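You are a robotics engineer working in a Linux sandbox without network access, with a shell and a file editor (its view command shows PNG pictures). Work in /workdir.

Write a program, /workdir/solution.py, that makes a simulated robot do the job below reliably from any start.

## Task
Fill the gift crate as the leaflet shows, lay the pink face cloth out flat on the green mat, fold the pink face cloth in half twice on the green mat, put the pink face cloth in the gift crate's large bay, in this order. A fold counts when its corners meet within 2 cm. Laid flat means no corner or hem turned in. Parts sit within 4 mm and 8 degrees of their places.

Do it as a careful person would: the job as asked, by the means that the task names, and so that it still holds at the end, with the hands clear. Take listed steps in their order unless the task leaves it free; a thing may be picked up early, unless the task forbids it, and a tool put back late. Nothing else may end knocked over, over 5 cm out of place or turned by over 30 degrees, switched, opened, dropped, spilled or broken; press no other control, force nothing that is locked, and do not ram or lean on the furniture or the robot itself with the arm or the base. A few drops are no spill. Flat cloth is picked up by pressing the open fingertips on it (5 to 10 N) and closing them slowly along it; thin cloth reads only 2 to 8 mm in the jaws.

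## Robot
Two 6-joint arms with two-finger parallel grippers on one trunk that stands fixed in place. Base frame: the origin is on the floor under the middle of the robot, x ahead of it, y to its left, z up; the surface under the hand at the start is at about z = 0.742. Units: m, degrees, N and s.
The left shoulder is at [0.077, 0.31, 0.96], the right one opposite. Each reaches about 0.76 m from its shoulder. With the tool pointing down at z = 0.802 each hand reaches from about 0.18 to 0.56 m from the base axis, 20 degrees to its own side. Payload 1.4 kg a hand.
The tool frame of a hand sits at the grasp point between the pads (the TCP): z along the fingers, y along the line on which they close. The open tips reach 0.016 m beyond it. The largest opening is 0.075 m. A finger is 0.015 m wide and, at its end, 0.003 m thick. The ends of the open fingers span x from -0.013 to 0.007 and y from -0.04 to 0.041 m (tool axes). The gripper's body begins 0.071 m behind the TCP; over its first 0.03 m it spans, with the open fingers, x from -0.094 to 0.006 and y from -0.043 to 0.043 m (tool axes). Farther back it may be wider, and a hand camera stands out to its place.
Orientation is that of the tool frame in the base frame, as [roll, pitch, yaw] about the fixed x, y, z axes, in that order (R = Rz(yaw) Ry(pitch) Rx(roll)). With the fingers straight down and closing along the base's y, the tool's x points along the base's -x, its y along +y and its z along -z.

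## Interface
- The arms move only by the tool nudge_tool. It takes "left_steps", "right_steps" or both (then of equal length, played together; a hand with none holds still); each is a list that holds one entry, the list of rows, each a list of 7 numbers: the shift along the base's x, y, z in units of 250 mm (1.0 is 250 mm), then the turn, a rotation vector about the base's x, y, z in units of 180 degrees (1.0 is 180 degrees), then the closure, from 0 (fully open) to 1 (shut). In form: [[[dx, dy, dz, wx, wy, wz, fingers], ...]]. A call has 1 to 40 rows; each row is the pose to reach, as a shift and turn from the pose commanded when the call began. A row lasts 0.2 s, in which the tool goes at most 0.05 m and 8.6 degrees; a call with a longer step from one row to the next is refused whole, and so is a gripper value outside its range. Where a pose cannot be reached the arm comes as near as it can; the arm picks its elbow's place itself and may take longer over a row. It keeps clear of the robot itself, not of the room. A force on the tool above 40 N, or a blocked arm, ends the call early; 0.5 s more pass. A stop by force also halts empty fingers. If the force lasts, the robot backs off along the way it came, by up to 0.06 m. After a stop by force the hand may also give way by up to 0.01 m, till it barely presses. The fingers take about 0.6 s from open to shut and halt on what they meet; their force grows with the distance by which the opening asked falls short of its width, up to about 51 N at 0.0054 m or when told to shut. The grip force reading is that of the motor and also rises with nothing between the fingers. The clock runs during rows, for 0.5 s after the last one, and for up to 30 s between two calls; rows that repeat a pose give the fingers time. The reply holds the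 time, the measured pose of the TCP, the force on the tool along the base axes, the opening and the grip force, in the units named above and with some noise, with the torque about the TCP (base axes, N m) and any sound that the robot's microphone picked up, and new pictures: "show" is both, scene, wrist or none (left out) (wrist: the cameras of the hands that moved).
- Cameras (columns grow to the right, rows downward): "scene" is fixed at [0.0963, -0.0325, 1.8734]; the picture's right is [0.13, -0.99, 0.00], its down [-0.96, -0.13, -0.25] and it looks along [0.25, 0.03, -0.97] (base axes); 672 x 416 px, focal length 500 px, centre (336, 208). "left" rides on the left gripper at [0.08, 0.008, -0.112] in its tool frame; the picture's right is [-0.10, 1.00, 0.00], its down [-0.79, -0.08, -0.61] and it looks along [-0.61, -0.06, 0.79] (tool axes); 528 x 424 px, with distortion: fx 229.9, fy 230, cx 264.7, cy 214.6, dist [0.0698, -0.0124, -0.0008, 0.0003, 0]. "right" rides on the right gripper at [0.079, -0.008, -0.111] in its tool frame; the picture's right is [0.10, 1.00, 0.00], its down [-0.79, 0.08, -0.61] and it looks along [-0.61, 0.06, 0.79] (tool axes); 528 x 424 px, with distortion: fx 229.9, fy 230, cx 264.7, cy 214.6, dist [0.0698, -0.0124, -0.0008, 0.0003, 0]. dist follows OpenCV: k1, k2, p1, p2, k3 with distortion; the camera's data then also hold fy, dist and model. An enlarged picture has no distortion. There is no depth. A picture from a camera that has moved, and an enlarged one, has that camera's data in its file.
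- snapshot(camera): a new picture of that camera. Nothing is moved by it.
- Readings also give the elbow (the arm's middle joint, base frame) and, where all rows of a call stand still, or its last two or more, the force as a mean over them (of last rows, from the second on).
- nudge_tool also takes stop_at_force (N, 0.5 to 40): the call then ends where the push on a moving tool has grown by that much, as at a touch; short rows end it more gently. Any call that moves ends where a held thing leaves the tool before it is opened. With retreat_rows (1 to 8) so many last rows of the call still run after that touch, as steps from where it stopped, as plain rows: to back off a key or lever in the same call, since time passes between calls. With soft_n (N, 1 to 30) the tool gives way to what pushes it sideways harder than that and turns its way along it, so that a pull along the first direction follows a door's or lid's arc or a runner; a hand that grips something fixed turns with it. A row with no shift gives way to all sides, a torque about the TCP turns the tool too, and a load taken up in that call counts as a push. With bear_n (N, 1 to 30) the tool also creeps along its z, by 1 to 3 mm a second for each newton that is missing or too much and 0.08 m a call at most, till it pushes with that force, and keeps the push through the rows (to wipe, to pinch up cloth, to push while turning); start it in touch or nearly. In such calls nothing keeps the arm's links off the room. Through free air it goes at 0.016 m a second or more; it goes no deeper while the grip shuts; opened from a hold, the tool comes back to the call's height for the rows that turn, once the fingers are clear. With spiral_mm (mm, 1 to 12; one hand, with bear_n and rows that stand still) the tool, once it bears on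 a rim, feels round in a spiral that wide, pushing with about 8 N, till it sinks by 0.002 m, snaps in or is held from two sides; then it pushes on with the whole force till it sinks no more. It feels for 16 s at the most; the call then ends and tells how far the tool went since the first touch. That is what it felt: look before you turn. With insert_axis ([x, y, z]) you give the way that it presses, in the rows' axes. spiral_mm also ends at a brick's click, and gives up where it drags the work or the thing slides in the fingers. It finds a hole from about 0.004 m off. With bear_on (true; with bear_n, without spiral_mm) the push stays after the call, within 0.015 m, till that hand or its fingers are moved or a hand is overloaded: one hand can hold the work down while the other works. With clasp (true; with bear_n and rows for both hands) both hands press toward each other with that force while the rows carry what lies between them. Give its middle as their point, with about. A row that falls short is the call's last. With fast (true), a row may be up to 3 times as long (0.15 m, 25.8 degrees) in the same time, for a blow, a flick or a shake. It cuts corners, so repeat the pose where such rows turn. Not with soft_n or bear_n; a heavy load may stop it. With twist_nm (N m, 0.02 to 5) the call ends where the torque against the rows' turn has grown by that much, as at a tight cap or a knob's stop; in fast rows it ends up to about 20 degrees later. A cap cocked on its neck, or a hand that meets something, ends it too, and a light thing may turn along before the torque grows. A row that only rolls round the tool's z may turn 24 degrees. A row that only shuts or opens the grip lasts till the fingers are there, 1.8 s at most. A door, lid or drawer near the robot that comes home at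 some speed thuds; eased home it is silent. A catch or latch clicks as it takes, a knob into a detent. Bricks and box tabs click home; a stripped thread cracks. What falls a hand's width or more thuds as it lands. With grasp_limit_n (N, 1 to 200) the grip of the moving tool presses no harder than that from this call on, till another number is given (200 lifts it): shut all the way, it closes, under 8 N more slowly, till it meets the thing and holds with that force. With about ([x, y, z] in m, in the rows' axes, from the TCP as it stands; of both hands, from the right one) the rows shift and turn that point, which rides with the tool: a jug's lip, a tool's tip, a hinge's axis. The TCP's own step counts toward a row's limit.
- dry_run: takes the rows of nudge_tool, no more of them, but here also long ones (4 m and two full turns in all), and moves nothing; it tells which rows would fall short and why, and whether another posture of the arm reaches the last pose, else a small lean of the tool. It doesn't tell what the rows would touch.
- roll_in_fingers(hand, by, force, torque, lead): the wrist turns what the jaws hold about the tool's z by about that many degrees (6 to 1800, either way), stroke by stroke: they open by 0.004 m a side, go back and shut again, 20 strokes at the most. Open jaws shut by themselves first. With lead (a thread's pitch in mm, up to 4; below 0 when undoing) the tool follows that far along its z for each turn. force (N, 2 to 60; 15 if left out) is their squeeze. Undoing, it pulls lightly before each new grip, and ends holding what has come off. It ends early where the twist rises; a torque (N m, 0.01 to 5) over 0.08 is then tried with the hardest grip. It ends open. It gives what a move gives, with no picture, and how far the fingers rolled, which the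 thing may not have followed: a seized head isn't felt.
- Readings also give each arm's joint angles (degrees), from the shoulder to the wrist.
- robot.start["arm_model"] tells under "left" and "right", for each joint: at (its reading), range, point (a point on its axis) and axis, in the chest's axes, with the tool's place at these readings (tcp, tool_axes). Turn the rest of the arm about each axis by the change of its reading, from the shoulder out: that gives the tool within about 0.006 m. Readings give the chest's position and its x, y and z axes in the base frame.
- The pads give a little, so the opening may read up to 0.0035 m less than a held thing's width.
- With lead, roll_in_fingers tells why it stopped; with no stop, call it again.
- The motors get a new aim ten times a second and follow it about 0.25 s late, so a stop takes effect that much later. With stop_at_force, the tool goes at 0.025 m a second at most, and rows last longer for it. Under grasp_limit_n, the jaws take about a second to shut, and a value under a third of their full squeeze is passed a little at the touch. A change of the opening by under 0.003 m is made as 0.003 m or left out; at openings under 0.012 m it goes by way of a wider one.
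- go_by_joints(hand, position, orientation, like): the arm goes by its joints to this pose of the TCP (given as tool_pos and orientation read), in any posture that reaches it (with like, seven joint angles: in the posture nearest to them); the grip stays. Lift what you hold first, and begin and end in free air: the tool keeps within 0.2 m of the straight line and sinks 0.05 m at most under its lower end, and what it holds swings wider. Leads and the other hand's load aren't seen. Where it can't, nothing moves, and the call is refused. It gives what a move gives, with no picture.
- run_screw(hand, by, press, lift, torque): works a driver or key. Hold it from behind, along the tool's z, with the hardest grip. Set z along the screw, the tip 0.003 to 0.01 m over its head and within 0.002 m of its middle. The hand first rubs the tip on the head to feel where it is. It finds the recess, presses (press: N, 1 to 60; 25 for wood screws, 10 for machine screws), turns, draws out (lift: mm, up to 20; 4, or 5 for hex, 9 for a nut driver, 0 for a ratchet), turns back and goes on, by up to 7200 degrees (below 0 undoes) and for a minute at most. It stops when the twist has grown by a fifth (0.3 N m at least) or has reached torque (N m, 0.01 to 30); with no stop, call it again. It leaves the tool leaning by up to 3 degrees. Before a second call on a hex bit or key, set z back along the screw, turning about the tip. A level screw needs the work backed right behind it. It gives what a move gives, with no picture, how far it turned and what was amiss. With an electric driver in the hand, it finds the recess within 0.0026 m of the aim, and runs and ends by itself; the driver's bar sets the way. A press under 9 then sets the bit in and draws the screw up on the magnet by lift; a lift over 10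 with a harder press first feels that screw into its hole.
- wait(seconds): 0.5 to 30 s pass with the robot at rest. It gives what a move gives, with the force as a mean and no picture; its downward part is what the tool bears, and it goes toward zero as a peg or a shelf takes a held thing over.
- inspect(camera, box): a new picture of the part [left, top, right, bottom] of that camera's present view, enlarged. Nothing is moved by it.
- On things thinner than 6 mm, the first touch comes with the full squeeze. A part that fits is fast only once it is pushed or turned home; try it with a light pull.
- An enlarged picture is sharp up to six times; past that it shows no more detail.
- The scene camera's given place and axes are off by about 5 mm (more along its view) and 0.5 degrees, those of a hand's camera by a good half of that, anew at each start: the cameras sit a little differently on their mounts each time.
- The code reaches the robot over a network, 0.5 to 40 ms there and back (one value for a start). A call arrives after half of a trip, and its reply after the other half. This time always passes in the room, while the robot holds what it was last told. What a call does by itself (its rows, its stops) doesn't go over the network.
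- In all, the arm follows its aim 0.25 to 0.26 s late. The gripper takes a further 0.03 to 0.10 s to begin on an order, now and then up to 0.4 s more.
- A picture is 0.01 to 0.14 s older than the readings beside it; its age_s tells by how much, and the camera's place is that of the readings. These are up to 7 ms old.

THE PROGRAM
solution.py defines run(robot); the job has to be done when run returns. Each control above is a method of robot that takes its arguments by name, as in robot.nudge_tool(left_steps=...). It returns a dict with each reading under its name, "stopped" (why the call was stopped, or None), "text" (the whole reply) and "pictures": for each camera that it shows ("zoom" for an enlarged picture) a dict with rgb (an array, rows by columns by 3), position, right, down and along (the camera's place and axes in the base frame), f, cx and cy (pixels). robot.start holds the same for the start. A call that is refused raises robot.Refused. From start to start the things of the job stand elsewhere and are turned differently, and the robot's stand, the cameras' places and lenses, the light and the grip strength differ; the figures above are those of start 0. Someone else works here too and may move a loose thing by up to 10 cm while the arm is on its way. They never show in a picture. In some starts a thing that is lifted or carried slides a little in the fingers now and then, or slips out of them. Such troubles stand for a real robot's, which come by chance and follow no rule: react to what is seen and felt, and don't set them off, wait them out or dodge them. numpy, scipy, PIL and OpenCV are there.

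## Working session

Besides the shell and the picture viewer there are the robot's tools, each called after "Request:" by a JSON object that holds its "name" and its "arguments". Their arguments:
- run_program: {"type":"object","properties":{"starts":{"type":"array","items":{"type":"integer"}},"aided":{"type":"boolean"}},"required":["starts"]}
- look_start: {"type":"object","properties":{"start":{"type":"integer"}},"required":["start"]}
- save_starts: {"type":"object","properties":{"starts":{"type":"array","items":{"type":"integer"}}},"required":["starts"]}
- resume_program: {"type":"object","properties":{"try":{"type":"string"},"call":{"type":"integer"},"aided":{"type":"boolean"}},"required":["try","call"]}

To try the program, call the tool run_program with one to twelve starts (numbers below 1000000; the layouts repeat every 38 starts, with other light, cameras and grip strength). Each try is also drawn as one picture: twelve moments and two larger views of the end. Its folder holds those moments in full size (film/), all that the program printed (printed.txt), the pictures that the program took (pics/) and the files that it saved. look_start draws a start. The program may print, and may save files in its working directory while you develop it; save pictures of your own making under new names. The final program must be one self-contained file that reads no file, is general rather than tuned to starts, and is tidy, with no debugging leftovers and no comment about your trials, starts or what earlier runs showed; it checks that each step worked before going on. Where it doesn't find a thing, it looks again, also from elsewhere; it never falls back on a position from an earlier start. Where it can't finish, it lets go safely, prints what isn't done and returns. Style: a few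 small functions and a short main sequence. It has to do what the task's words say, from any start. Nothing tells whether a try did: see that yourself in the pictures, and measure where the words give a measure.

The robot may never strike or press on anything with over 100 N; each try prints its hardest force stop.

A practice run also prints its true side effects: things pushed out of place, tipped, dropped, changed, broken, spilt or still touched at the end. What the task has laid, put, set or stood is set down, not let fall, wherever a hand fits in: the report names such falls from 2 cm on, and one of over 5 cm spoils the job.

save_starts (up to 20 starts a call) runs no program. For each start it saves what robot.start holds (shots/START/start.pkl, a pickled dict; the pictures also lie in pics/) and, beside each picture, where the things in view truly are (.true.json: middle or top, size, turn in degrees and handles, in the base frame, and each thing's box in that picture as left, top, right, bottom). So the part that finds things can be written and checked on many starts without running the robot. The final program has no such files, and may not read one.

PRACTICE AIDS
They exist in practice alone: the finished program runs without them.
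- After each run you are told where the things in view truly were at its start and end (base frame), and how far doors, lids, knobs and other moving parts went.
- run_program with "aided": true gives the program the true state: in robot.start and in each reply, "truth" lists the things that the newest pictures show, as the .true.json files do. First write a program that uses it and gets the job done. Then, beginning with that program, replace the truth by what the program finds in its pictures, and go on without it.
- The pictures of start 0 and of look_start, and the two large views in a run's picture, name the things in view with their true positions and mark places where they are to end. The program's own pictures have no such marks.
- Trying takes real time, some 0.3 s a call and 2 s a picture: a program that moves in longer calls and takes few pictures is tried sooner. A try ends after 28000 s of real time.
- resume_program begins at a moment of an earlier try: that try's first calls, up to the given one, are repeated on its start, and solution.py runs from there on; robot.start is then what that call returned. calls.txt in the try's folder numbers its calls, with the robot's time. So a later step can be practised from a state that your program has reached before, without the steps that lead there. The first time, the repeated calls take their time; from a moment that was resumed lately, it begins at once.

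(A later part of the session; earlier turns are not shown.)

```bash
cd /workdir && cat src/d_rig.py | sed -n 1,361p
```

```text
# ---------------------------------------------------------------- moving and looking

SAFE_Z = 0.835  # above everything that stands on the table within reach
STAND_Z = 0.87  # the top of the plate that the arms stand on


@dataclass
class Goal:
    """A pose of a tool and an opening of its fingers; what is left out stays as it is."""
    position: np.ndarray = None
    turn: np.ndarray = None
    opening: float = None


def lowest(position, turn):
    """Height of the lowest point of a hand."""
    points, radii = hand_points(position, turn)
    return (points[:, 2] - radii).min()


def off_stand(position, turn, opening=OPEN):
    """How far a hand at this read pose keeps from the plate that the arms stand on."""
    points, radii = hand_points(position, turn, opening)
    beyond = np.stack([points[:, 0] - 0.162, abs(points[:, 1]) - 0.45, points[:, 2] - 0.855], 1)
    return (length(np.maximum(beyond, 0)) + np.minimum(beyond.max(1), 0) - radii).min()


def in_steps(paths, shift_limit, turn_limit):
    """Paths of poses and openings, by hand, cut into steps that are no longer than this and keep time."""
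    rows = {arm: path[:1] for arm, path in paths.items()}
    for stops in list(zip(*paths.values()))[1:]:
        legs = {arm: (rows[arm][-1], stop[0] - rows[arm][-1][0], rotvec(stop[1] @ rows[arm][-1][1].T), stop[2])
                for arm, stop in zip(paths, stops)}
        count = int(np.ceil(max(max(length(shift) / shift_limit, length(turn) / turn_limit, 1e-3)
                                for _, shift, turn, _ in legs.values())))
        for arm, ((position, axes, opening), shift, turn, wanted) in legs.items():
            rows[arm] += [(position + t * shift, rot(t * turn) @ axes, opening + t * (wanted - opening))
                          for t in np.arange(1, count + 1) / count]
    return rows


def mat_edge(inside, outside):
    return is_green(inside) * is_table(outside)


def finger_edge(inside, _outside):
    return ramp(length(inside[..., :2] - [-0.03, 0.1]), 0.25, 0.15) * ramp(inside[..., 2], -0.4, -0.7)


class Rig:
    """The robot, moved and seen in true coordinates."""

    def __init__(self, robot):
        self.robot = robot
        self.left, self.right = self.arms = [Arm(name, robot.start) for name in ("left", "right")]
        self.frames = {name: [0, 0, *picture["rgb"].shape[1::-1]] for name, picture in robot.start["pictures"].items()}
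        self.whites, self.wide = {}, {}
        self.calibration = Calibration()
        self.mat, self.mat_yaw = None, 0.0

    def other(self, arm):
        return self.right if arm is self.left else self.left

    def nearer(self, place):
        return min(self.arms, key=lambda arm: arm.distance(place))

    def call(self, control, **arguments):
        reply = getattr(self.robot, control)(**arguments)
        for arm in self.arms:
            arm.read(reply)
        return reply

    def corrected(self, arm, position, turn, joints):
        twist = self.calibration.twist(Stance.of(arm.name, position, arm, joints))
        true_turn = rot(twist[3:]) @ turn
        return position + twist[:3] + true_turn @ arm.finger_offset, true_turn

    def pose(self, arm):
        """The true position and axes of a tool."""
        return self.corrected(arm, arm.position, arm.turn, arm.joints)

    def reading(self, arm, position, turn):
        """The pose that is read when the tool truly has this one."""
        read, read_turn = position, turn
        for _ in range(2):
            true, true_turn = self.corrected(arm, read, read_turn, arm.inverse(read, read_turn))
            read, read_turn = read + position - true, turn @ true_turn.T @ read_turn
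        return read, read_turn

    def slack(self, arm, position, turn):
        return arm.slack(*self.reading(arm, position, turn))

    def play(self, rows, **options):
        """Send rows of read poses and openings, by hand. Returns why the motion stopped early, or None."""
        origins, count = {arm: (arm.position, arm.turn) for arm in rows}, max(map(len, rows.values()))
        for first in range(0, count, 40):
            steps = {}
            for arm, path in rows.items():
                (position, turn), part = origins[arm], (path + path[-1:] * (count - len(path)))[first:first + 40]
                steps[arm.name + "_steps"] = [[[*((p - position) / 0.25).tolist(), *(rotvec(t @ turn.T) / np.pi).tolist(),
                                                float(np.clip(1 - o / OPEN, 0, 1))] for p, t, o in part]]
                origins[arm], arm.opening = part[-1][:2], part[-1][2]
            stopped = self.call("nudge_tool", **steps, **options)["stopped"]
            if stopped:
                return stopped
        return None

    def through(self, paths, speed=0.2, rest=0, **options):
        """Move in straight lines through read poses and openings, all hands in step, at up to speed (m/s)."""
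        rows = in_steps({arm: [(arm.position, arm.turn, arm.opening), *path] for arm, path in paths.items()},
                        0.2 * speed, min(0.13, speed))
        rows = in_steps({arm: path[:1] + [(*arm.within_reach(p, t), o) for p, t, o in path[1:]]
                         for arm, path in rows.items()}, 0.048, 0.145)
        stopped = self.play({arm: path[1:] + path[-1:] * rest for arm, path in rows.items()}, **options)
        if not stopped and any(length(arm.position - path[-1][0]) > 0.025 for arm, path in rows.items()):
            return "the hand did not get there"
        return stopped

    def move(self, goals, speed=0.2, **options):
        """Move in straight lines through each hand's list of goals."""
        paths = {}
        for arm, wanted in goals.items():
            (position, turn), opening, paths[arm] = self.pose(arm), arm.opening, []
            for goal in wanted:
                position = position if goal.position is None else np.asarray(goal.position, float)
                turn = turn if goal.turn is None else goal.turn
                opening = opening if goal.opening is None else goal.opening
                paths[arm].append((*self.reading(arm, position, turn), opening))
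        return self.through(paths, speed, **options)

    def go(self, arm, position=None, turn=None, opening=None, speed=0.2, **options):
        return self.move({arm: [Goal(position, turn, opening)]}, speed, **options)

    def shift(self, arm, by, speed=0.1, **options):
        return self.through({arm: [(arm.position + by, arm.turn, arm.opening)]}, speed, **options)

    def settle(self, goals, within=0.0015, speed=0.1, **options):
        """Go to a pose with each hand, and again while friction leaves one short of it."""
        for _ in range(3):
            stopped = self.move({arm: [goal] for arm, goal in goals.items()}, speed, **options)
            if stopped or all(length(self.pose(arm)[0] - goal.position) < within for arm, goal in goals.items()):
                return stopped
        return None

    def fingers(self, arm, opening, rows=2, **options):
        steps = [(arm.position, arm.turn, arm.opening + (opening - arm.opening) * (i + 1) / rows) for i in range(rows)]
        return self.play({arm: steps + steps[-1:]}, **options)

    def steady(self, arm):
        """Let a hand come to rest, which takes longer after its elbow has swung near full stretch."""
        self.call("wait", seconds=2.5 if arm.has_swung else 0.5)

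    def off_leaflets(self, points):
        """How far these points keep from where leaflets may lean behind the mat."""
        return 0.195 + 0.35 * (points[..., 2] - TABLE_Z) - (points[..., :2] - self.mat) @ heading(self.mat_yaw)

    def in_the_clear(self, arm, position, turn, floor):
        """A read pose raised above floor, and the same drawn back from the leaflets."""
        raised = position + UP * max(floor - lowest(position, turn), 0)
        for _ in range(15):
            raised = raised + UP * 0.01 * (off_stand(raised, turn) < 0.012)
        points, radii = hand_points(raised, turn)
        back = 0 if self.mat is None else max((radii - self.off_leaflets(points)).max(), 0)
        return raised, raised - back * at(heading(arm.outward(position)), 0)

    def route(self, arm, end, opening, floor):
        """A path by the joints to a read pose, above floor and clear of the leaflets, and whether it is at full stretch."""
        out, back = self.in_the_clear(arm, arm.position, arm.turn, floor), self.in_the_clear(arm, *end, floor)
        first, last = arm.inverse(out[1], arm.turn), arm.inverse(back[1], end[1])
        path = [(p, arm.turn, arm.opening) for p in out]
        for t in np.linspace(0, 1, int(abs(last - first).max() / 14) + 2)[1:-1]:
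            p, axes, _ = arm.forward(first + t * (last - first))
            path.append((self.in_the_clear(arm, p, axes, floor)[1], axes, opening))
        path += [(p, end[1], opening) for p in (back[1], back[0], end[0])]
        before = [arm.position] + [p for p, _, _ in path]
        path = [stop for stop, p in zip(path[:-1], before) if length(stop[0] - p) > 0.003] + path[-1:]
        return path, min(first[3], last[3]) < ELBOW_STRAIGHT + 20

    def travel(self, arm, position, turn, opening=None, floor=SAFE_Z, speed=0.22):
        """Go to a pose. A hand that is held up steps toward free air and tries again. Returns whether it got there."""
        opening, end = arm.opening if opening is None else opening, self.reading(arm, np.asarray(position, float), turn)
        for attempt in range(3):
            if attempt:
                self.shift(arm, 0.035 * unit(arm.base + [0.3, 0, -0.02] - arm.position))
            path, stretched = self.route(arm, end, opening, floor)
            stopped = self.through({arm: path}, 0.6 * speed if stretched or attempt else speed)
            if not stopped or "left the tool" in stopped:
                break
        return not stopped

    def park(self, arm):
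        """Take a hand out of the other's way."""
        position, turn = arm.base + [0.17, arm.side * 0.24, 0.02], fingers_down(arm.side * 55)
        if length(arm.position - position) > 0.04:
            self.travel(arm, position, turn, OPEN, floor=0.9)

    def picture(self, camera, box):
        """A picture with the camera's pose as it is read."""
        data = self.robot.inspect(camera=camera, box=[int(round(b)) for b in box])["pictures"]["zoom"]
        view = View(data["rgb"].astype(np.float32), np.array(data["position"]),
                    np.stack([data["right"], data["down"], data["along"]], 1), data["f"],
                    np.array([data["cx"], data["cy"]]), hidden=np.zeros(data["rgb"].shape[:2], np.uint8))
        if box == self.frames[camera]:
            self.whites[camera] = table_white(view.rgb, self.whites.get(camera))
            self.wide[camera] = view.f, view.centre
        view.white = self.whites[camera]
        return view

    def look(self, camera, at_points=None):
        """A view by a camera, the whole or enlarged on some points, with its pose refined on the mat's edges."""
        arm = next((arm for arm in self.arms if arm.name == camera), None)
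        if arm is not None:
            self.steady(arm)
        pivot = arm.position if arm else np.array([0.1, 0.0, 1.8])
        stance = Stance.of(camera, pivot, arm, arm.joints) if arm else Stance.of(camera, pivot)
        view = self.picture(camera, self.frames[camera] if at_points is None else self.box(camera, at_points))
        if arm is not None:
            view = self.without_hand(arm, view)
        if self.mat is not None:
            edges, twist = polyline(at(self.mat_corners(), MAT_Z), 70), self.calibration.twist(stance)
            fit = fit_outline(view.shifted(twist, pivot), lambda x: pixel_pairs(view.shifted(twist + x, pivot), edges),
                              self.calibration.doubt(stance), mat_edge)
            if fit.met.sum() >= 15 and fit.share > 0.25:
                self.calibration.learn(stance, fit.x, fit.information)
        return view.shifted(self.calibration.twist(stance), pivot)

    def box(self, camera, points):
        """The part of a camera's picture in which these points lie."""
        arm = next((arm for arm in self.arms if arm.name == camera), None)
        if arm is None:
            position, axes = self.scene_pose
        else:
            position, turn = self.pose(arm)
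            position = position + turn @ (arm.mount[0] - arm.finger_offset)
            axes = turn @ arm.mount[1]
        pixels = View(None, position, axes, *self.wide[camera]).project(points)
        size = np.array(self.frames[camera][2:])
        half = np.minimum((np.ptp(pixels, axis=0) / 2 + 6).clip(size / 12), size / 2)
        middle = np.clip((pixels.max(0) + pixels.min(0)) / 2, half, size - half)
        return [*(middle - half), *(middle + half)]

    def without_hand(self, arm, view):
        """Mask the hand and the robot's stand in the hand's own picture, and measure where the open fingers are."""
        if len(arm.finger_fits) < 5 and arm.gap > OPEN - 0.001:
            one, two = both_fingers(FINGER_EDGE, OPEN)
            edges = np.r_[polyline(one, 7, False), polyline(two[::-1], 7, False)]
            fit = fit_outline(view, lambda x: pixel_pairs(view, placed(edges, arm.position + arm.turn @ x, arm.turn)),
                              np.eye(3) * 0.003 ** 2, finger_edge)
            if fit.met.sum() > 0.6 * len(edges):
                arm.finger_fits.append((fit.x, fit.information))
        if view.position[2] > STAND_Z:
            x, y, _ = view.on_plane(np.indices(view.hidden.T.shape).T, STAND_Z).transpose(2, 0, 1)
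            view = replace(view, hidden=np.uint8((x < 0.168) & (abs(y) < 0.42)))
        pieces = (*both_fingers(np.r_[FINGER_EDGE, FINGER_BASE], arm.gap), PALM)
        return view.without([arm.position + (piece + arm.finger_offset) @ arm.turn.T for piece in pieces])

    def mat_corners(self):
        return rectangle(MAT_SIZE, self.mat, self.mat_yaw)

    def off_mat(self, points):
        """How far these points lie outside the mat."""
        return (abs((points[..., :2] - self.mat) @ spin(self.mat_yaw)[:2, :2]) - MAT_SIZE / 2).max(-1)

    def on_mat(self, x, y):
        """A place given from the mat's middle along its sides."""
        return self.mat + spin(self.mat_yaw)[:2, :2] @ [x, y]


def grid(centre, half, step):
    """Points of a level square grid: rows go along y and columns along x."""
    ticks = np.arange(-half, half + step / 2, step)
    return np.stack(np.meshgrid(ticks, ticks), -1) + centre[:2]


def from_above(view, points, z):
    """The tints that a view shows at points of a level plane, and whether it shows them."""
    pixels = view.project(at(points, z))
    return view.tint(view.sample(view.rgb, pixels)), view.shows(pixels)


def best_match(evidence, points, size, yaws, border=0.0, is_round=False):
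    """Where a rectangle or a disc best covers the evidence on a grid, with none in its border: score, place, yaw."""
    step, found = points[0, 1, 0] - points[0, 0, 0], []
    around = grid(np.zeros(2), step * np.ceil((length(size) / 2 + border) / step), step)
    for yaw in yaws:
        beyond = length(around) - size[0] / 2 if is_round else (abs(around @ spin(yaw)[:2, :2]) - np.divide(size, 2)).max(-1)
        inside, outside = ramp(beyond, step / 2, -step / 2), (beyond > border / 3) & (beyond < border)
        kernel = np.float32(inside / inside.sum() - outside / max(outside.sum(), 1))
        score = cv2.GaussianBlur(cv2.filter2D(np.float32(evidence), -1, kernel), (0, 0), 0.7)
        found.append((score.max() - 1e-5 * abs(yaw), np.unravel_index(score.argmax(), score.shape), yaw))
    score, cell, yaw = max(found)
    return score, points[cell], yaw


def find_mat(rig):
    """Find the green mat, by the fixed camera and the hands' cameras."""
    points = grid(np.array([0.45, 0.0]), 0.7, 0.005)
    for attempt in range(3):
        evidence = 0
        for camera, trust in (("scene", 1.0), ("left", 0.2), ("right", 0.2)):
            view = rig.look(camera)
            colours, seen = from_above(view, points, MAT_Z)
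            evidence += trust * seen * (is_green(colours) - is_table(colours))
            if camera == "scene":
                rig.scene_pose = view.position, view.axes
        score, place, yaw = best_match(evidence, points, MAT_SIZE, np.arange(-30, 30.1, 1.5))
        if score > (0.45 if attempt == 0 else 0.2):
            rig.mat, rig.mat_yaw = place, yaw
            return
        for arm in rig.arms:
            rig.travel(arm, arm.base + [0.22, arm.side * (0.2 - 0.3 * attempt), 0.03],
                       fingers_down(arm.side * 15 * (1 - 3 * attempt)))
    raise Trouble("the green mat was not found")


def clear_of_room(rig, position, turn):
    """Whether a hand keeps above the things on the table, and off the robot's stand and the leaflets."""
    points, radii = hand_points(position, turn)
    return (lowest(position, turn) > SAFE_Z and off_stand(position, turn) > 0.025 and points[:, 0].min() > 0.1
            and (rig.off_leaflets(points) > radii).all())


def viewpoints(rig, arm, points, distances=(0.26, 0.32, 0.38, 0.44, 0.5, 0.56), along=-UP):
    """Poses from which a hand's camera shows these points past its fingers, best first, each with its yaw."""
    middle, found = points.mean(0), []
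    for yaw, lean, distance in itertools.product(arm.outward(middle) + np.arange(-105, 106, 15), (-12, 0, 12, 24, 36), distances):
        turn = fingers_down(yaw, lean)
        axes = turn @ arm.mount[1]
        sight = axes @ unit(np.array([0, -0.46, 1]))
        eye = middle - distance * sight
        position = eye - turn @ arm.mount[0]
        if arm.slack(position, turn) < 7 or not clear_of_room(rig, position, turn):
            continue
        local = (points - eye) @ axes
        u, v = local[:, :2].T / local[:, 2]
        margin = np.minimum(np.minimum(1.05 - abs(u), v + 0.88), np.clip(0.8 * (abs(u) - 0.35), 0, 0.5) - 0.12 - v)
        over_stand = points[:, 0] + (eye[0] - points[:, 0]) * (0.89 - points[:, 2]) / (eye[2] - points[:, 2]) - 0.17
        missed = np.minimum(np.minimum(margin, 3 * over_stand), 0).mean()
        effort = abs(arm.inverse(position, turn) - arm.joints).max() / 400
        found.append((30 * missed - distance + sight @ along - effort, yaw, position, turn))
    return [pose[1:] for pose in sorted(found, key=lambda pose: -pose[0])]


def tour(rig, arm, points, count, apart=40, **options):
    """Take a hand's camera to places, some degrees apart, from which it sees these points."""
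    used = []
    for yaw, position, turn in viewpoints(rig, arm, points, **options):
        if len(used) < count and all(abs(wrap(yaw - old)) >= apart for old in used):
            used.append(yaw)
            rig.travel(arm, position, turn)
            yield


def look_along(rig, region, ways):
    """Whole and enlarged views of a region by the nearer hand: from straight above, and aslant along these bearings."""
    arm, distances = rig.nearer(region.mean(0)), min(np.ptp(region[:, 0]), 0.14) + np.array([0.11, 0.15, 0.19, 0.25])
    rig.park(rig.other(arm))
    views = [(rig.look(arm.name), rig.look(arm.name, region)) for sight in [-UP] + [unit(at(heading(way), -1)) for way in ways]
             for _ in tour(rig, arm, region, 1, distances=distances, along=3 * sight)]
    return [whole for whole, _ in views], [enlarged for _, enlarged in views]
```

```bash
cd /workdir && grep -v "stops so far: [0-9]*, the hardest at [0-9]* N$" runs/058_start46/log.txt | cut -c1-260 | tail -45; echo ------; grep -v "stops so far: [0-9]*, the hardest at [0-9]* N$" runs/058_start84/log.txt | cut -c1-260 | head -90
```

```text
 30    44 PLAN soap dish 16.8 left yaw -65 lean -0 roll 0 gap 75 to [355,30,742] yaw -30 tip 0
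 34    60 hover [-3.0, -1.5, -0.6] err [4.1, 0.3, -1.2] tilt 2 fit 1.0/0.99
 37    64 down [2.1, -0.9, 0.2] gap 0.0556
 40    69 held [-0.2, -0.0, 0.5] [ 1.  -0.1  0.3] err [0.3, 1.4, -1.5] tilt 1 fit 0.8/0.96
 43    72 stood -0.9 fit 0.8/0.96
 45    75 PLAN soap dish 16.8 right yaw -30 lean -0 roll 0 gap 75 to [357,-305,758] yaw 88 tip 0.0
 49    86 hover [2.6, 4.6, 0.5] err [1.7, 3.8, 0.0] tilt 0 fit 1.0/0.98
 53    91 down [-0.3, 1.0, 2.0] gap 0.0555
 58    99 held [0.1, -1.9, -0.5] [-0.2 -0.3 -0.4] err [-6.5, 0.4, 1.4] tilt 1 fit 0.8/0.95
 61   102  aim [-2.2, 2.1, -29.9] crate 151 0.93 z 0.7714 f [ 0. -1.  1.]
 61   102   left? 0.92 0.93 [0.1, 0.3, -0.3] [0.2 0.1 0. ] err [-6.1, 4.6, 2.0] tilt 1
 64   104  aim [-1.0, -0.7, -14.9] crate 129 0.86 z 0.7715 f [-0. -1.  1.]
 64   104   left? 0.90 0.91 [-0.2, 0.2, -0.3] [0.1 0.4 0.1] err [-6.4, 4.4, 1.9] tilt 0
 67   107  aim [0.0, -1.8, -11.3] crate 132 0.86 z 0.7722 f [-0. -0.  1.]
 67   107   left? 0.90 0.91 [-0.1, 0.1, -0.2] [0.  0.5 0.3] err [-6.3, 4.2, 1.5] tilt 0
 70   109  aim [0.2, -0.1, -11.3] crate 118 0.91 z 0.7717 f [0. 1. 0.]
 70   109   left? 0.92 0.92 [-0.2, -0.1, 0.1] [-0.1  0.7  0.3] err [-6.7, 2.5, 1.5] tilt 0
 73   112  aim [1.4, 0.3, -1.7] crate 112 0.90 z 0.7715 f [-0.  1.  4.]
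 73   112   left? 0.85 0.87 [0.1, 0.1, 0.1] [ 0.4  0.2 -0. ] err [-6.6, 2.4, 1.9] tilt 0
 76   114  aim [1.2, 0.5, -1.7] crate 111 0.90 z 0.7711 f [-2.  0.  9.]
 76   114   left? 0.86 0.87 [-0.0, 0.2, -0.1] [0.4 0.3 0.2] err [-6.3, 2.2, 1.5] tilt 0
 80   118   left? 0.79 0.82 [-0.1, -1.0, 1.3] [-0.9  0.4  0.2] err [-7.0, 3.6, 1.9] tilt 0
 80   118 PLAN round soap -12.4 left yaw -15 lean 54 roll 0 gap 75 to [355,15,742] yaw -75 tip 0
  TEXT 83 wait stops so far: 1, the hardest at 40 N | stopped (left hand): the force on the tool passed its limit at 40 N (the readings are from after the stop); the commanded pose is now the measured one
 84   134 hover [7.4, -0.6, -6.8] err [11.2, -7.4, -5.8] tilt 0 fit 1.0/0.83
  TEXT 85 nudge_tool stops so far: 2, the hardest at 40 N | stopped in row 2 (left hand): the force on the tool passed its limit at 40 N (the readings are from after the stop); the commanded pose is now the measured one
  TEXT 86 nudge_tool stops so far: 3, the hardest at 40 N | stopped in row 1 (left hand): the force on the tool passed its limit at 40 N (the readings are from after the stop); the commanded pose is now the measured one
 86   137 down [-9.7, 2.3, 0.7] gap 0.0746
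 88   139 PLAN round soap -1000.0 
  TEXT 89 nudge_tool stops so far: 4, the hardest at 40 N | stopped in row 4 (left hand): the force on the tool passed its limit at 40 N (the readings are from after the stop); the commanded pose is now the measured one
------
 30    44 PLAN soap dish 10.8 left yaw -52 lean 10 roll 0 gap 75 to [355,30,742] yaw -75 tip 0
 34    61 hover [-1.5, -1.4, 0.1] err [-1.0, -1.4, -0.5] tilt 2 fit 1.0/0.98
 38    66 down [-1.6, -0.3, -0.0] gap 0.0560
 41    69 held [-0.4, 0.8, 0.2] [ 0.2 -0.8  2.4] err [-0.7, -6.1, 0.8] tilt 2 fit 0.9/0.99
 46    74 stood -0.2 fit 0.9/0.99
 48    77 PLAN soap dish 14.9 right yaw 103 lean -0 roll 0 gap 69 to [375,-299,758] yaw 90 tip 0.0
 52    90 hover [2.9, 6.6, 0.5] err [-0.3, -0.4, 0.0] tilt 0 fit 1.0/0.98
 57    96 down [0.2, -0.5, 1.8] gap 0.0556
 62   102 held [-0.4, -1.2, -0.7] [-0.1 -0.1 -0.1] err [0.3, 0.1, 0.4] tilt 0 fit 0.8/0.99
 65   105  aim [-0.6, 1.1, -29.5] crate 171 0.93 z 0.7713 f [-0. -1.  1.]
 65   105   left? 0.93 0.93 [0.2, -0.1, 0.1] [-0.1 -0.3 -0.3] err [1.0, 1.9, 0.2] tilt 0
 68   107  aim [-0.4, -1.0, -14.7] crate 156 0.91 z 0.7712 f [ 0. -0.  1.]
 68   107   left? 0.91 0.92 [0.2, -0.1, -0.0] [-0.2 -0.4 -0.2] err [0.8, 1.2, 1.0] tilt 0
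 71   110  aim [-0.2, -0.4, -11.9] crate 130 0.90 z 0.7713 f [-0. -0.  1.]
 71   110   left? 0.91 0.91 [0.4, 0.0, -0.1] [-0.  -0.5 -0.4] err [0.6, 0.3, 0.6] tilt 0
 74   112  aim [0.4, -0.4, -1.8] crate 126 0.91 z 0.7710 f [-1.  0.  8.]
 74   112   left? 0.86 0.88 [-0.3, 0.4, -0.5] [ 0.3 -0.3 -0.1] err [0.9, 1.0, 0.9] tilt 0
 77   115  aim [0.4, -0.1, -1.5] crate 126 0.91 z 0.7713 f [ 0. -0.  5.]
 77   115   left? 0.86 0.88 [-0.1, 0.2, -0.2] [ 0.4 -0.1 -0.1] err [1.0, 0.9, 1.1] tilt 0
 81   119   left? 0.86 0.87 [0.1, -0.7, 0.9] [-0.5  0.1  0. ] err [0.2, 2.1, 1.1] tilt 0
 81   119 PLAN round soap -13.5 left yaw -7 lean 54 roll 0 gap 75 to [355,0,742] yaw -75 tip 0
 85   134 hover [7.8, 3.7, 3.8] err [6.9, 3.6, 4.7] tilt 0 fit 1.0/0.84
  TEXT 87 nudge_tool stops so far: 1, the hardest at 40 N | stopped in row 1 (left hand): the force on the tool passed its limit at 40 N (the readings are from after the stop); the commanded pose is now the measured one
 89   138 down [-6.2, 1.5, 8.7] gap 0.0749
 91   141 PLAN round soap -31.8 left yaw -16 lean 54 roll 0 gap 75 to [355,0,742] yaw -90 tip 0
  TEXT 93 wait stops so far: 2, the hardest at 40 N | stopped (left hand): the force on the tool passed its limit at 40 N (the readings are from after the stop); the commanded pose is now the measured one
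 94   145 LOST fit 1.0/0.59
  TEXT 95 nudge_tool stops so far: 3, the hardest at 40 N | stopped in row 3 (left hand): the force on the tool passed its limit at 40 N (the readings are from after the stop); the commanded pose is now the measured one
  TEXT 96 nudge_tool stops so far: 4, the hardest at 40 N | stopped in row 3 (left hand): the force on the tool passed its limit at 40 N (the readings are from after the stop); the commanded pose is now the measured one
127   173 FOUND round soap spot [704,133,815] at [768,130,753] tilt 2 to 174 | true [768,130,752] tilt 0
127   173 PLAN round soap -39.1 left yaw -7 lean 54 roll 0 gap 75 to [355,-45,742] yaw -90 tip 0
130   186 hover [-0.5, 0.3, -7.1] err [-0.9, 0.5, -6.3] tilt 0 fit 1.0/0.86
135   193 down [-1.2, -1.3, 2.1] gap 0.0483
138   201 held [-1.7, 2.8, 0.4] [ 0.2 -0.3 -0.8] err [-1.8, -0.8, 0.6] tilt 4 fit 0.8/0.87
142   205 stood -0.3 fit 0.8/0.87
144   208 PLAN round soap 8.5 right yaw 45 lean -0 roll 0 gap 75 to [375,-297,781] yaw 90 tip 0.0
148   219 hover [2.2, 0.4, -0.3] err [-0.1, -0.7, -0.3] tilt 0 fit 1.0/1.00
151   224 down [1.4, 0.7, 1.1] gap 0.0500
156   230 held [-0.0, 0.3, -0.3] [0. 0. 0.] err [0.5, 1.4, 0.6] tilt 1 fit 0.7/0.91
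159   233  aim [-2.2, -0.1, -20.0] crate 148 0.93 z 0.7713 f [-0. -0.  1.]
159   233   left? 0.95 0.97 [0.0, -0.3, 0.4] [-0.1  0.2  0. ] err [0.6, 1.9, 0.4] tilt 1
162   235  aim [0.8, -0.8, -6.9] crate 136 0.93 z 0.7711 f [-0. -0.  1.]
162   235   left? 0.95 0.95 [0.1, -0.1, 0.1] [-0.  -0.1 -0.2] err [0.9, 1.9, 0.1] tilt 1
165   237  aim [2.3, -0.3, -1.0] crate 133 0.92 z 0.7708 f [-1.  1.  7.]
165   237   left? 0.84 0.90 [0.4, -0.4, 0.4] [-0.5 -0.1  0.1] err [0.5, 0.6, -0.0] tilt 0
169   241   left? 0.92 0.94 [0.1, -0.5, 0.5] [-1.7 -0.7  0.1] err [0.8, 0.1, 0.3] tilt 0
169   241 PLAN bath oil vial 14.7 left yaw 0 lean 30 roll 0 gap 48 to [370,0,742] yaw -75 tip 0
173   253 hover [-1.3, 0.1, -1.1] err [-1.4, -0.1, -0.1] tilt 0 fit 1.0/0.95
178   260 down [-1.4, -0.4, 1.4] gap 0.0224
181   265 held [2.9, -0.1, -0.8] [-0. -0.  0.] err [-0.5, -1.0, 0.2] tilt 1 fit 0.5/0.80
184   268 stood -0.4 fit 0.5/0.80
186   271 PLAN bath oil vial 15.3 right yaw 45 lean -0 roll 0 gap 48 to [375,-365,757] yaw -90 tip 0.0
190   282 hover [1.9, 1.1, -0.1] err [-0.2, -0.4, -0.1] tilt 0 fit 1.0/0.91
193   288 down [2.0, 1.9, 0.5] gap 0.0227
198   297 held [1.1, -0.0, -0.8] [ 0. -0. -0.] err [0.0, 0.1, 0.2] tilt 1 fit 0.5/1.00
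201   300  aim [-0.8, -3.3, -27.6] crate 149 0.93 z 0.7705 f [0. 0. 1.]
201   300   left? 1.12 1.03 [-0.4, -0.8, -0.3] [-0.2  0.6  0.1] err [0.4, -0.9, 0.5] tilt 1
204   302  aim [-0.9, -1.1, -16.3] crate 137 0.92 z 0.7701 f [0. 0. 1.]
204   302   left? 1.07 1.02 [-0.5, -1.2, -0.7] [-0.5  0.8 -0.1] err [-0.1, -1.4, -0.3] tilt 1
207   304  aim [0.5, -0.9, -10.6] crate 130 0.93 z 0.7700 f [-1.  1.  1.]
207   304   left? 1.00 0.94 [-0.9, -1.3, -0.4] [-0.5  1.3 -0.1] err [-0.4, -1.6, 0.1] tilt 1
210   307  aim [-1.9, 1.4, -11.2] crate 136 0.93 z 0.7701 f [-1.  1.  1.]
210   307   left? 1.09 1.04 [-0.6, -1.5, -0.6] [-0.8  0.8 -0.1] err [-0.2, -1.2, 0.6] tilt 1
213   309  aim [-1.1, 1.3, -11.6] crate 137 0.93 z 0.7703 f [1. 0. 1.]
213   309   left? 1.03 0.96 [-0.6, -1.4, -0.5] [-0.5  1.  -0.1] err [0.1, -0.8, 0.2] tilt 1
216   311  aim [1.4, -0.5, -11.3] crate 130 0.94 z 0.7703 f [ 1. -1.  0.]
216   311   left? 1.06 0.95 [-0.6, -1.3, -0.5] [-0.4  0.9 -0.2] err [-0.1, 0.1, 0.1] tilt 1
219   313  aim [0.7, -0.6, -1.2] crate 129 0.94 z 0.7696 f [ 1. -1.  9.]
219   313   left? 1.01 0.93 [0.5, -0.1, -0.1] [ 0.3 -0.   0. ] err [-0.6, 0.3, -0.4] tilt 1
222   316  aim [0.6, -0.7, -1.1] crate 129 0.94 z 0.7691 f [-2. -0. 13.]
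222   316   left? 1.01 0.89 [0.8, -0.7, -0.3] [-0.  -0.2 -0. ] err [-0.5, 0.5, -0.9] tilt 1
226   320   left? 0.76 0.81 [-0.7, 1.4, 0.6] [0.9 0.6 0. ] err [-0.4, -2.4, -0.6] tilt 0
226   320 PLAN salt jar 17.1 left yaw -91 lean -0 roll 0 gap 66 to [370,15,742] yaw -15 tip 0
230   330 hover [0.7, -1.5, -0.0] err [0.8, -1.2, 1.0] tilt 0 fit 1.0/0.82
236   337 down [-3.5, 0.4, 0.2] gap 0.0409
239   344 held [0.3, 0.2, 2.3] [-0.1 -0.  -0. ] err [-3.6, -2.0, -0.2] tilt 1 fit 0.6/0.93
242   347 stood 0.1 fit 0.6/0.93
244   350 PLAN salt jar 17.4 right yaw 44 lean -0 roll 0 gap 66 to [374,-414,758] yaw -90 tip 0.0
248   361 hover [5.9, 2.0, 0.6] err [0.4, 0.1, 0.6] tilt 0 fit 1.0/0.96
251   366 down [1.4, 1.3, -0.5] gap 0.0409
256   374 held [-0.9, -0.7, -0.3] [-0.   0.1 -0. ] err [0.2, 0.4, 1.1] tilt 1 fit 0.6/1.00
259   376  aim [-0.9, -1.0, -29.4] crate 128 0.93 z 0.7704 f [-0.  1.  1.]
259   376   left? 0.95 1.01 [-0.0, -1.2, -0.8] [-0.6 -0.  -0.1] err [-0.3, -0.6, 1.2] tilt 0
262   379  aim [0.6, 0.2, -13.9] crate 118 0.94 z 0.7702 f [0. 1. 1.]
262   379   left? 0.18 0.95 [0.0, -0.4, -3.0] [-0.8 -0.  -0.1] err [0.0, -1.7, 3.8] tilt 1
267   383 held [-0.3, -0.1, 2.5] [ 0.6  0.6 -0.2] err [1.3, 0.9, 1.0] tilt 1 fit 0.6/1.00
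270   386  aim [-1.8, 0.0, -29.8] crate 132 0.94 z 0.7704 f [-0.  0.  1.]
270   386   left? 0.92 1.00 [0.1, -0.6, -0.5] [-0.4 -0.1 -0. ] err [0.0, -1.5, 1.4] tilt 0
273   389  aim [0.2, -0.1, -13.4] crate 119 0.94 z 0.7702 f [-3.  2. -0.]
273   389   left? 0.90 0.97 [-0.2, -0.3, -0.4] [-0.2 -0.1 -0. ] err [-0.7, -1.6, 1.3] tilt 1
```

View /workdir/runs/058_start46/film.png

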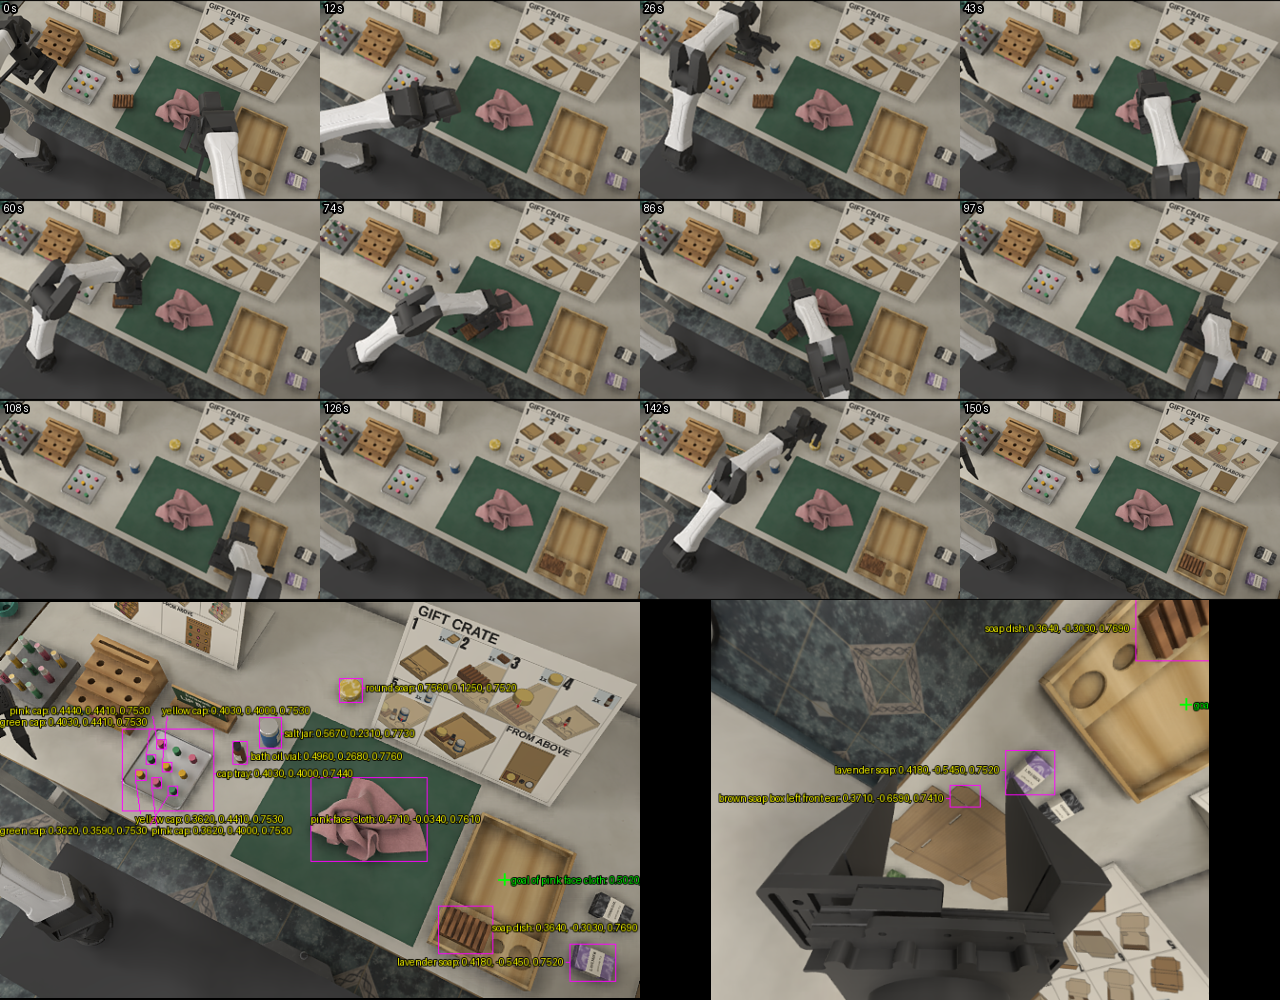

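```bash
cd /workdir && cat src/c_arm.py; cat src/f_bench.py
```

```text
# ---------------------------------------------------------------- arms

JOINTS = [0, 1, 3, 4, 5, 6]  # the third reading belongs to no joint
UPPER_ARM, FOREARM, WRIST, HAND, HAND_OFFSET, ELBOW_STRAIGHT = 0.2638, 0.2522, 0.0743, 0.165, 0.0441, 13.6
CAMERA = np.array([0.08, 0.0, -0.112])
FINGER_EDGE = np.array([[0.0056, 0.0080, -0.012], [0.0056, 0.0055, 0.002], [0.0056, 0.0030, 0.016],
                        [0.0056, 0.0006, 0.016], [-0.0018, -0.0002, 0.016], [-0.022, 0.0007, 0.0]])
FINGER_BASE = np.array([[0.0056, 0.024, -0.05], [0.0056, 0.027, -0.065], [0.0056, 0.0, -0.065], [-0.08, 0.0, -0.05]])
PALM = np.array(list(itertools.product((-0.094, 0.006), (-0.048, 0.048), (-0.06, -0.15))))


def both_fingers(points, gap):
    one = points + [0, gap / 2, 0]
    return one, one * [1, -1, 1]


def hand_points(position, turn, opening=OPEN):
    """Points on a hand at this pose, and how far the hand reaches round each."""
    corners = np.r_[FINGER_EDGE[[4, 2, 0]], FINGER_BASE[[1, 3]], FINGER_EDGE[5:]]
    finger = np.r_[corners, polyline(corners, 3)[:, 0]]
    points = np.r_[np.linspace(CAMERA, [0.115, 0, -0.16], 3), np.linspace([-0.044, 0, -0.11], [-0.044, 0, -0.24], 3),
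                   np.concatenate(both_fingers(finger, opening)), [[0.042, 0, -0.07]],
                   PALM[::2], polyline(PALM[[0, 4, 6, 2]], 4)[:, 0]]
    return position + points @ turn.T, np.r_[[0.022] * 3, [0.04] * 3, np.zeros(len(points) - 6)]


class Arm:
    """Kinematics and the latest readings of one arm."""

    def __init__(self, name, start):
        model, chest = start["arm_model"][name], np.array(start["chest position"])
        self.name, self.side = name, 1 if name == "left" else -1
        self.zero, self.limits = np.array(model["at"]), np.array(model["range"])
        self.points, self.axes = np.array(model["point"]) + chest, np.array(model["axis"], float)
        self.home = np.array(model["tcp"]) + chest, np.array(model["tool_axes"]).T
        self.base = at(self.points[0], self.points[1, 2])
        self.opening, self.failures, self.joints = OPEN, [], self.zero
        self.finger_fits = [(np.zeros(3), np.eye(3) / 0.003 ** 2)]
        self.read(start)
        camera = start["pictures"][name]
        self.mount = (self.turn.T @ (camera["position"] - self.position),
                      self.turn.T @ np.stack([camera["right"], camera["down"], camera["along"]], 1))

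    def read(self, reply):
        self.position = np.array(reply[self.name + "_tool_pos"])
        self.turn = Rotation.from_euler("xyz", reply[self.name + "_orientation"], degrees=True).as_matrix()
        elbow, self.joints = self.joints[3], np.array(reply[self.name + "_joint angles"])
        self.has_swung = min(elbow, self.joints[3]) < ELBOW_STRAIGHT + 25 and abs(self.joints[3] - elbow) > 3
        self.gap = reply[self.name + "_finger_gap"]
        self.force = np.array(reply.get(self.name + "_mean force", reply[self.name + "_ft_force"]))

    @property
    def finger_offset(self):
        """Where the fingers are seen by the hand's camera, against where they should be (tool axes)."""
        return np.linalg.solve(sum(w for _, w in self.finger_fits), sum(w @ x for x, w in self.finger_fits))

    def forward(self, joints):
        """The tool's position and axes, and a point and the axis of each joint."""
        turn, shift, lines = np.eye(3), np.zeros(3), []
        for i in JOINTS:
            lines.append((turn @ self.points[i] + shift, turn @ self.axes[i]))
            step = rot(self.axes[i] * np.radians(joints[i] - self.zero[i]))
            turn, shift = turn @ step, shift + turn @ (self.points[i] - step @ self.points[i])
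        return turn @ self.home[0] + shift, turn @ self.home[1], lines

    def inverse(self, position, turn):
        """Joint angles for a pose; beyond reach the elbow's angle falls below straight."""
        along = turn[:, 2]
        wrist = position - HAND * along - HAND_OFFSET * turn[:, 0] - self.base
        out = unit(at(wrist, 0.0))
        pitch = np.arctan2(along @ out, along[2]) % (2 * np.pi)
        r, h = wrist @ out - 0.02 - WRIST * np.sin(pitch), wrist[2] - WRIST * np.cos(pitch)
        cosine = np.clip((r * r + h * h - UPPER_ARM ** 2 - FOREARM ** 2) / (2 * UPPER_ARM * FOREARM), -1, None)
        bend = np.arccos(min(cosine, 1))
        shoulder = np.degrees(np.arctan2(r, h) - np.arctan2(FOREARM * np.sin(bend), UPPER_ARM + FOREARM * np.cos(bend)))
        elbow = np.degrees(bend) + ELBOW_STRAIGHT - 60 * max(cosine - 1, 0)
        yaw_axis = np.cos(pitch) * out - np.sin(pitch) * UP
        roll = np.degrees(np.arctan2(np.cross(yaw_axis, turn[:, 0]) @ along, yaw_axis @ turn[:, 0]))
        swing = np.degrees(np.arcsin(np.clip(along @ np.cross(UP, out), -1, 1)))
        return np.array([-self.side * bearing(out), shoulder, 0, elbow, np.degrees(pitch) - shoulder - elbow,
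                         90 + self.side * swing, -self.side * roll])

    def slack(self, position, turn):
        """Degrees left to the nearest joint limit or to a stretched elbow; below zero the pose is out of reach."""
        joints = self.inverse(position, turn)
        room = np.minimum(joints - self.limits[:, 0], self.limits[:, 1] - joints)[JOINTS]
        return min(room.min(), (joints[3] - ELBOW_STRAIGHT - 6) / 2)

    def within_reach(self, position, turn):
        """This pose, or where it is too far, the same place of the fingertips with the tool leaning outward."""
        tips, axis = position + TIP * turn[:, 2], np.cross(unit(at(position - self.base, 0.0)), UP)
        for tilt in np.radians(np.arange(0, 40, 0.5)):
            leaning = rot(tilt * axis) @ turn
            joints = self.inverse(tips - TIP * leaning[:, 2], leaning)
            if joints[3] > ELBOW_STRAIGHT + 7 and joints[4] < self.limits[4, 1] - 1.5:
                return tips - TIP * leaning[:, 2], leaning
        return position, turn

    def outward(self, xy):
        return bearing(np.asarray(xy)[:2] - self.base[:2])

    def distance(self, xy):
        return length(np.asarray(xy)[:2] - self.base[:2])


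def twist_columns(lines, pivot):
    return np.array([np.r_[np.cross(axis, pivot - point), axis] for point, axis in lines]).T


@dataclass
class Stance:
    """How the unknown errors move one camera in one posture. Twists are a shift of the pivot and a turn."""
    camera: str
    joints: np.ndarray
    shared: np.ndarray
    own: np.ndarray
    play: np.ndarray

    @staticmethod
    def of(camera, pivot, arm=None, joints=np.zeros(7)):
        slide = np.eye(6)[:, :2] * 0.012
        shared = np.c_[slide, twist_columns([([0.4, 0, MAT_Z], UP)], pivot) * 0.02]
        if arm is None:
            return Stance(camera, joints, shared, np.diag([0.006] * 3 + [0.009] * 3), np.diag([1e-4] * 6))
        _, turn, lines = arm.forward(joints)
        jacobian = twist_columns(lines, pivot)
        mount = np.kron(np.diag([0.007, 0.03]), turn)
        return Stance(camera, joints, shared, np.c_[mount, jacobian * 0.025, np.eye(6)[:, :3] * 0.003],
                      jacobian * np.radians([0.35, 0.35, 0.45, 0.6, 0.7, 0.9]))

    def covariance(self, other):
        common = self.shared @ other.shared.T
        if self.camera != other.camera:
            return common
        apart = length(self.joints - other.joints)
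        alike = 1.5 * np.exp(-0.5 * (apart / 60) ** 2) + 0.25 * np.exp(-apart / 6)
        return common + self.own @ other.own.T + alike * self.play @ other.play.T


class Calibration:
    """Learns from pictures of known things how far the cameras are from where they are read (a Gaussian process)."""

    def __init__(self):
        self.records, self.gram, self.weights = [], np.zeros((0, 0)), np.zeros(0)

    def cross(self, stance):
        blocks = [stance.covariance(old) @ root.T for old, root, _ in self.records]
        return np.concatenate(blocks, 1) if blocks else np.zeros((6, 0))

    def twist(self, stance):
        return self.cross(stance) @ self.weights

    def doubt(self, stance):
        cross = self.cross(stance)
        known = cross @ np.linalg.solve(self.gram, cross.T)
        return stance.covariance(stance) - known + 0.06 * stance.play @ stance.play.T + 1e-8 * np.eye(6)

    def learn(self, stance, correction, information):
        """Take in a fit that corrected twist(stance), made with doubt(stance) as its prior."""
        values, vectors = np.linalg.eigh(information)
        root = (vectors * np.sqrt(np.maximum(values, 1.0))).T
        measured = root @ self.twist(stance) + root @ correction + np.linalg.solve(
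            root.T, np.linalg.solve(self.doubt(stance), correction))
        cross = root @ self.cross(stance)
        own = root @ (stance.covariance(stance) + 0.03 * stance.play @ stance.play.T) @ root.T + np.eye(6)
        self.gram = np.block([[self.gram, cross.T], [cross, own]])
        self.records.append((stance, root, measured))
        self.weights = np.linalg.solve(self.gram, np.concatenate([m for _, _, m in self.records]))



# ---------------------------------------------------------------- what is known of the table

STANDING = np.array([0.007, 0.007, 0.0015, 0.7, 0.7, 5])  # doubts about a pose: m along and degrees about its axes
LOOSE, FIXED = np.array([0.003, 0.003, 0.003, 3, 3, 3]), np.array([0.0002, 0.0002, 0.0002, 0.1, 0.1, 0.1])


class Bench:
    """The crate, the parts, and the free room that the latest pictures show between other things."""

    def __init__(self, rig):
        self.rig, self.parts, self.crate = rig, leaflet_parts(), None
        self.seated, self.maps, self.eased = [], [], 0.0

    def others(self, part):
        return [other for other in self.parts if other is not part and other.position is not None]

    def apart_from(self, view, part):
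        """A view without the other parts that may hide this one."""
        far = np.inf if part is None or part.position is None else length(part.position - view.position) + 0.03
        return view.without([piece for other in self.others(part) for piece in other.pieces
                             if length(other.position - view.position) < far and not (
                                 other in self.seated and part is not None and part.place[2] > other.place[2])])

    def room_map(self, view):
        """A view in which each pixel tells how far it is from anything that is neither table, mat, hand nor part."""
        view = self.apart_from(view, None)
        ground = np.uint8(is_ground(view.tint(cv2.GaussianBlur(view.rgb, (0, 0), 1.0))) > 0.3)
        ground = cv2.morphologyEx(ground | view.hidden, cv2.MORPH_OPEN, disc(view.f / 60))
        return replace(view, rgb=cv2.distanceTransform(ground, cv2.DIST_L2, 3) - cv2.distanceTransform(1 - ground, cv2.DIST_L2, 3))

    def room(self, points, part):
        """How far these points are at least from everything but this part, which may lie in a hollow of the cloth."""
        seen, z = np.full(points.shape[:-1], -np.inf), points[..., 2]
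        for view in self.maps:
            pixels, depth = view.project(points), (points - view.position) @ view.axes[:, 2]
            seen = np.where(view.shows(pixels), np.maximum(seen, view.sample(view.rgb, pixels) * depth / view.f), seen)
        hollow = part.heights.min() + 0.4 * (length((points - part.middle)[..., :2]) - part.size[0] / 2 - 0.01)
        top = np.where(self.rig.off_mat(points) < 0, np.minimum(hollow, SAFE_Z - 0.03), SAFE_Z - 0.01)
        room = np.maximum(np.where(np.isinf(seen), 0.012, seen), np.minimum(z - top, self.rig.off_leaflets(points)))
        local = ((points - self.crate.position) @ self.crate.axes)[..., :2]
        in_crate = np.where(local[..., 0] < INSERT_EDGE, 3 * (z - INSERT_Z + 0.006),
                            np.maximum(z - RIM_Z, (BAY_SIZE / 2 - abs(local - BAY)).min(-1)))
        beside = self.crate.beyond(points) if self.crate.beyond(part.middle) > 0 else -1
        room = np.where(self.crate.beyond(points) < 0.02, np.maximum(in_crate, beside), room)
        return np.min([room] + [other.distance(points) for other in self.others(part)], 0)

    def survey(self, wanted, attempt=0):
        """Look round for the crate and these parts, by each hand's camera and the fixed one."""
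        rig, views = self.rig, []
        lane = at([rig.on_mat(x, y) for x in (-0.15, 0.05, 0.3) for y in (0.15, 0.36)] + [rig.on_mat(-0.1, 0)], MAT_Z)
        middle = at([rig.on_mat(x, y) for x in (-0.17, 0.15) for y in (0.15, -0.2, -0.42)], MAT_Z)
        for arm, points, count in ((rig.left, lane, 4), (rig.right, middle, 3)):
            rig.park(rig.other(arm))
            views += [rig.look(arm.name) for _ in tour(rig, arm, points, count, apart=35 + 10 * attempt)]
        views.append(rig.look("scene", np.r_[lane, middle]))
        for part in wanted:
            part.position = None
        for part in wanted:
            spot(part, [self.apart_from(view, part) for view in views], rig.on_mat(0.05, 0.05), 0.48)
        self.crate = spot_crate([self.apart_from(view, None) for view in views[-4:]], rig.on_mat(0, -0.2), 0.5) or self.crate
        for part in wanted:
            if part.position is None:
                self.identify(part, views, rig.mat, 0.7)
        self.maps = [self.room_map(view) for view in views]

    def look_round(self, place, size):
        way = self.rig.nearer(place).outward(place)
        return look_along(self.rig, block((size, size), TABLE_Z, 0.82, place[:2]), [way - 50, way + 50])

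    def identify(self, part, views, around, radius):
        """Find a part however it lies: by its colour in these views, then by its outline from near by."""
        for place in colour_spots(part, [self.apart_from(view, part) for view in views], around, radius):
            near = [self.apart_from(view, part) for view in self.look_round(place, 0.11)[1]]
            found = pose_near(part, near, place)
            note_found(self.rig, part, place, views, near)
            if found:
                return

    def search(self, part, around):
        """Look for a part that has fallen or been moved near this place."""
        part.position = None
        self.identify(part, self.look_round(around, 0.2)[0] or [self.rig.look("scene")], around, 0.35)

    def refit(self, view, part, spread=STANDING):
        """Correct a part's pose by a view. Returns whether it is there."""
        view = self.apart_from(view, part)
        found, fit = fit_part(view, part, spread)
        part.fit = fit
        if is_shown(view, found, fit):
            part.position, part.axes = found.position, found.axes
            return True
        return False

    def has_left(self, view, part, spread):
        """Whether a part's outline, its foot aside, lies clearly better elsewhere than within this doubt."""
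        view, foot = self.apart_from(view, part), 0.011 * (part.place[2] < INSERT_Z)
        (here, near), (there, free) = (fit_part(view, part, doubt, foot) for doubt in (spread, LOOSE))
        part.fit = near
        note(self.rig, f'  left? {near.score:.2f} {free.score:.2f} {mm(there.position - here.position)} {np.degrees(rotvec(there.axes @ here.axes.T)).round(1)}', view, here)
        apart = length(there.middle - here.middle) + 0.025 * length(rotvec(there.axes @ here.axes.T))
        return near.share < 0.4 or (free.score > near.score + 0.15 and apart > 0.0015)

    def refit_crate(self, view, shift=0.004):
        """Correct the crate's pose by a view, and with it that of the parts in it. Returns whether it is there."""
        guess = Crate(self.crate.position, level(self.crate.axes))
        crate, fit = guess.fitted(self.apart_from(view, None), (shift, shift, 0.002, 0.7, 0.7, 300 * shift))
        self.fit = fit
        if fit.met.sum() < 50 or fit.share < 0.6:
            return False
        self.crate = crate
        for part in self.seated:
            part.position, part.axes = crate.place(part.place), crate.axes
        return True

    def shows_seated(self, view, part):
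        """Whether a view shows a part in its place in the crate."""
        self.refit_crate(view)
        part.position, part.axes = self.crate.place(part.place), self.crate.axes
        return not self.has_left(view, part, (0.001, 0.001, 0.0007, 0.5, 0.5, 1))

    def find_crate(self, view):
        """Find the crate in a view, where it was or near there. Returns whether it was found."""
        if self.refit_crate(view, 0.003) or self.refit_crate(view, 0.02):
            return True
        self.crate = spot_crate([view, self.rig.look("scene")], self.crate.position, 0.35) or self.crate
        return self.refit_crate(view, 0.01)
```

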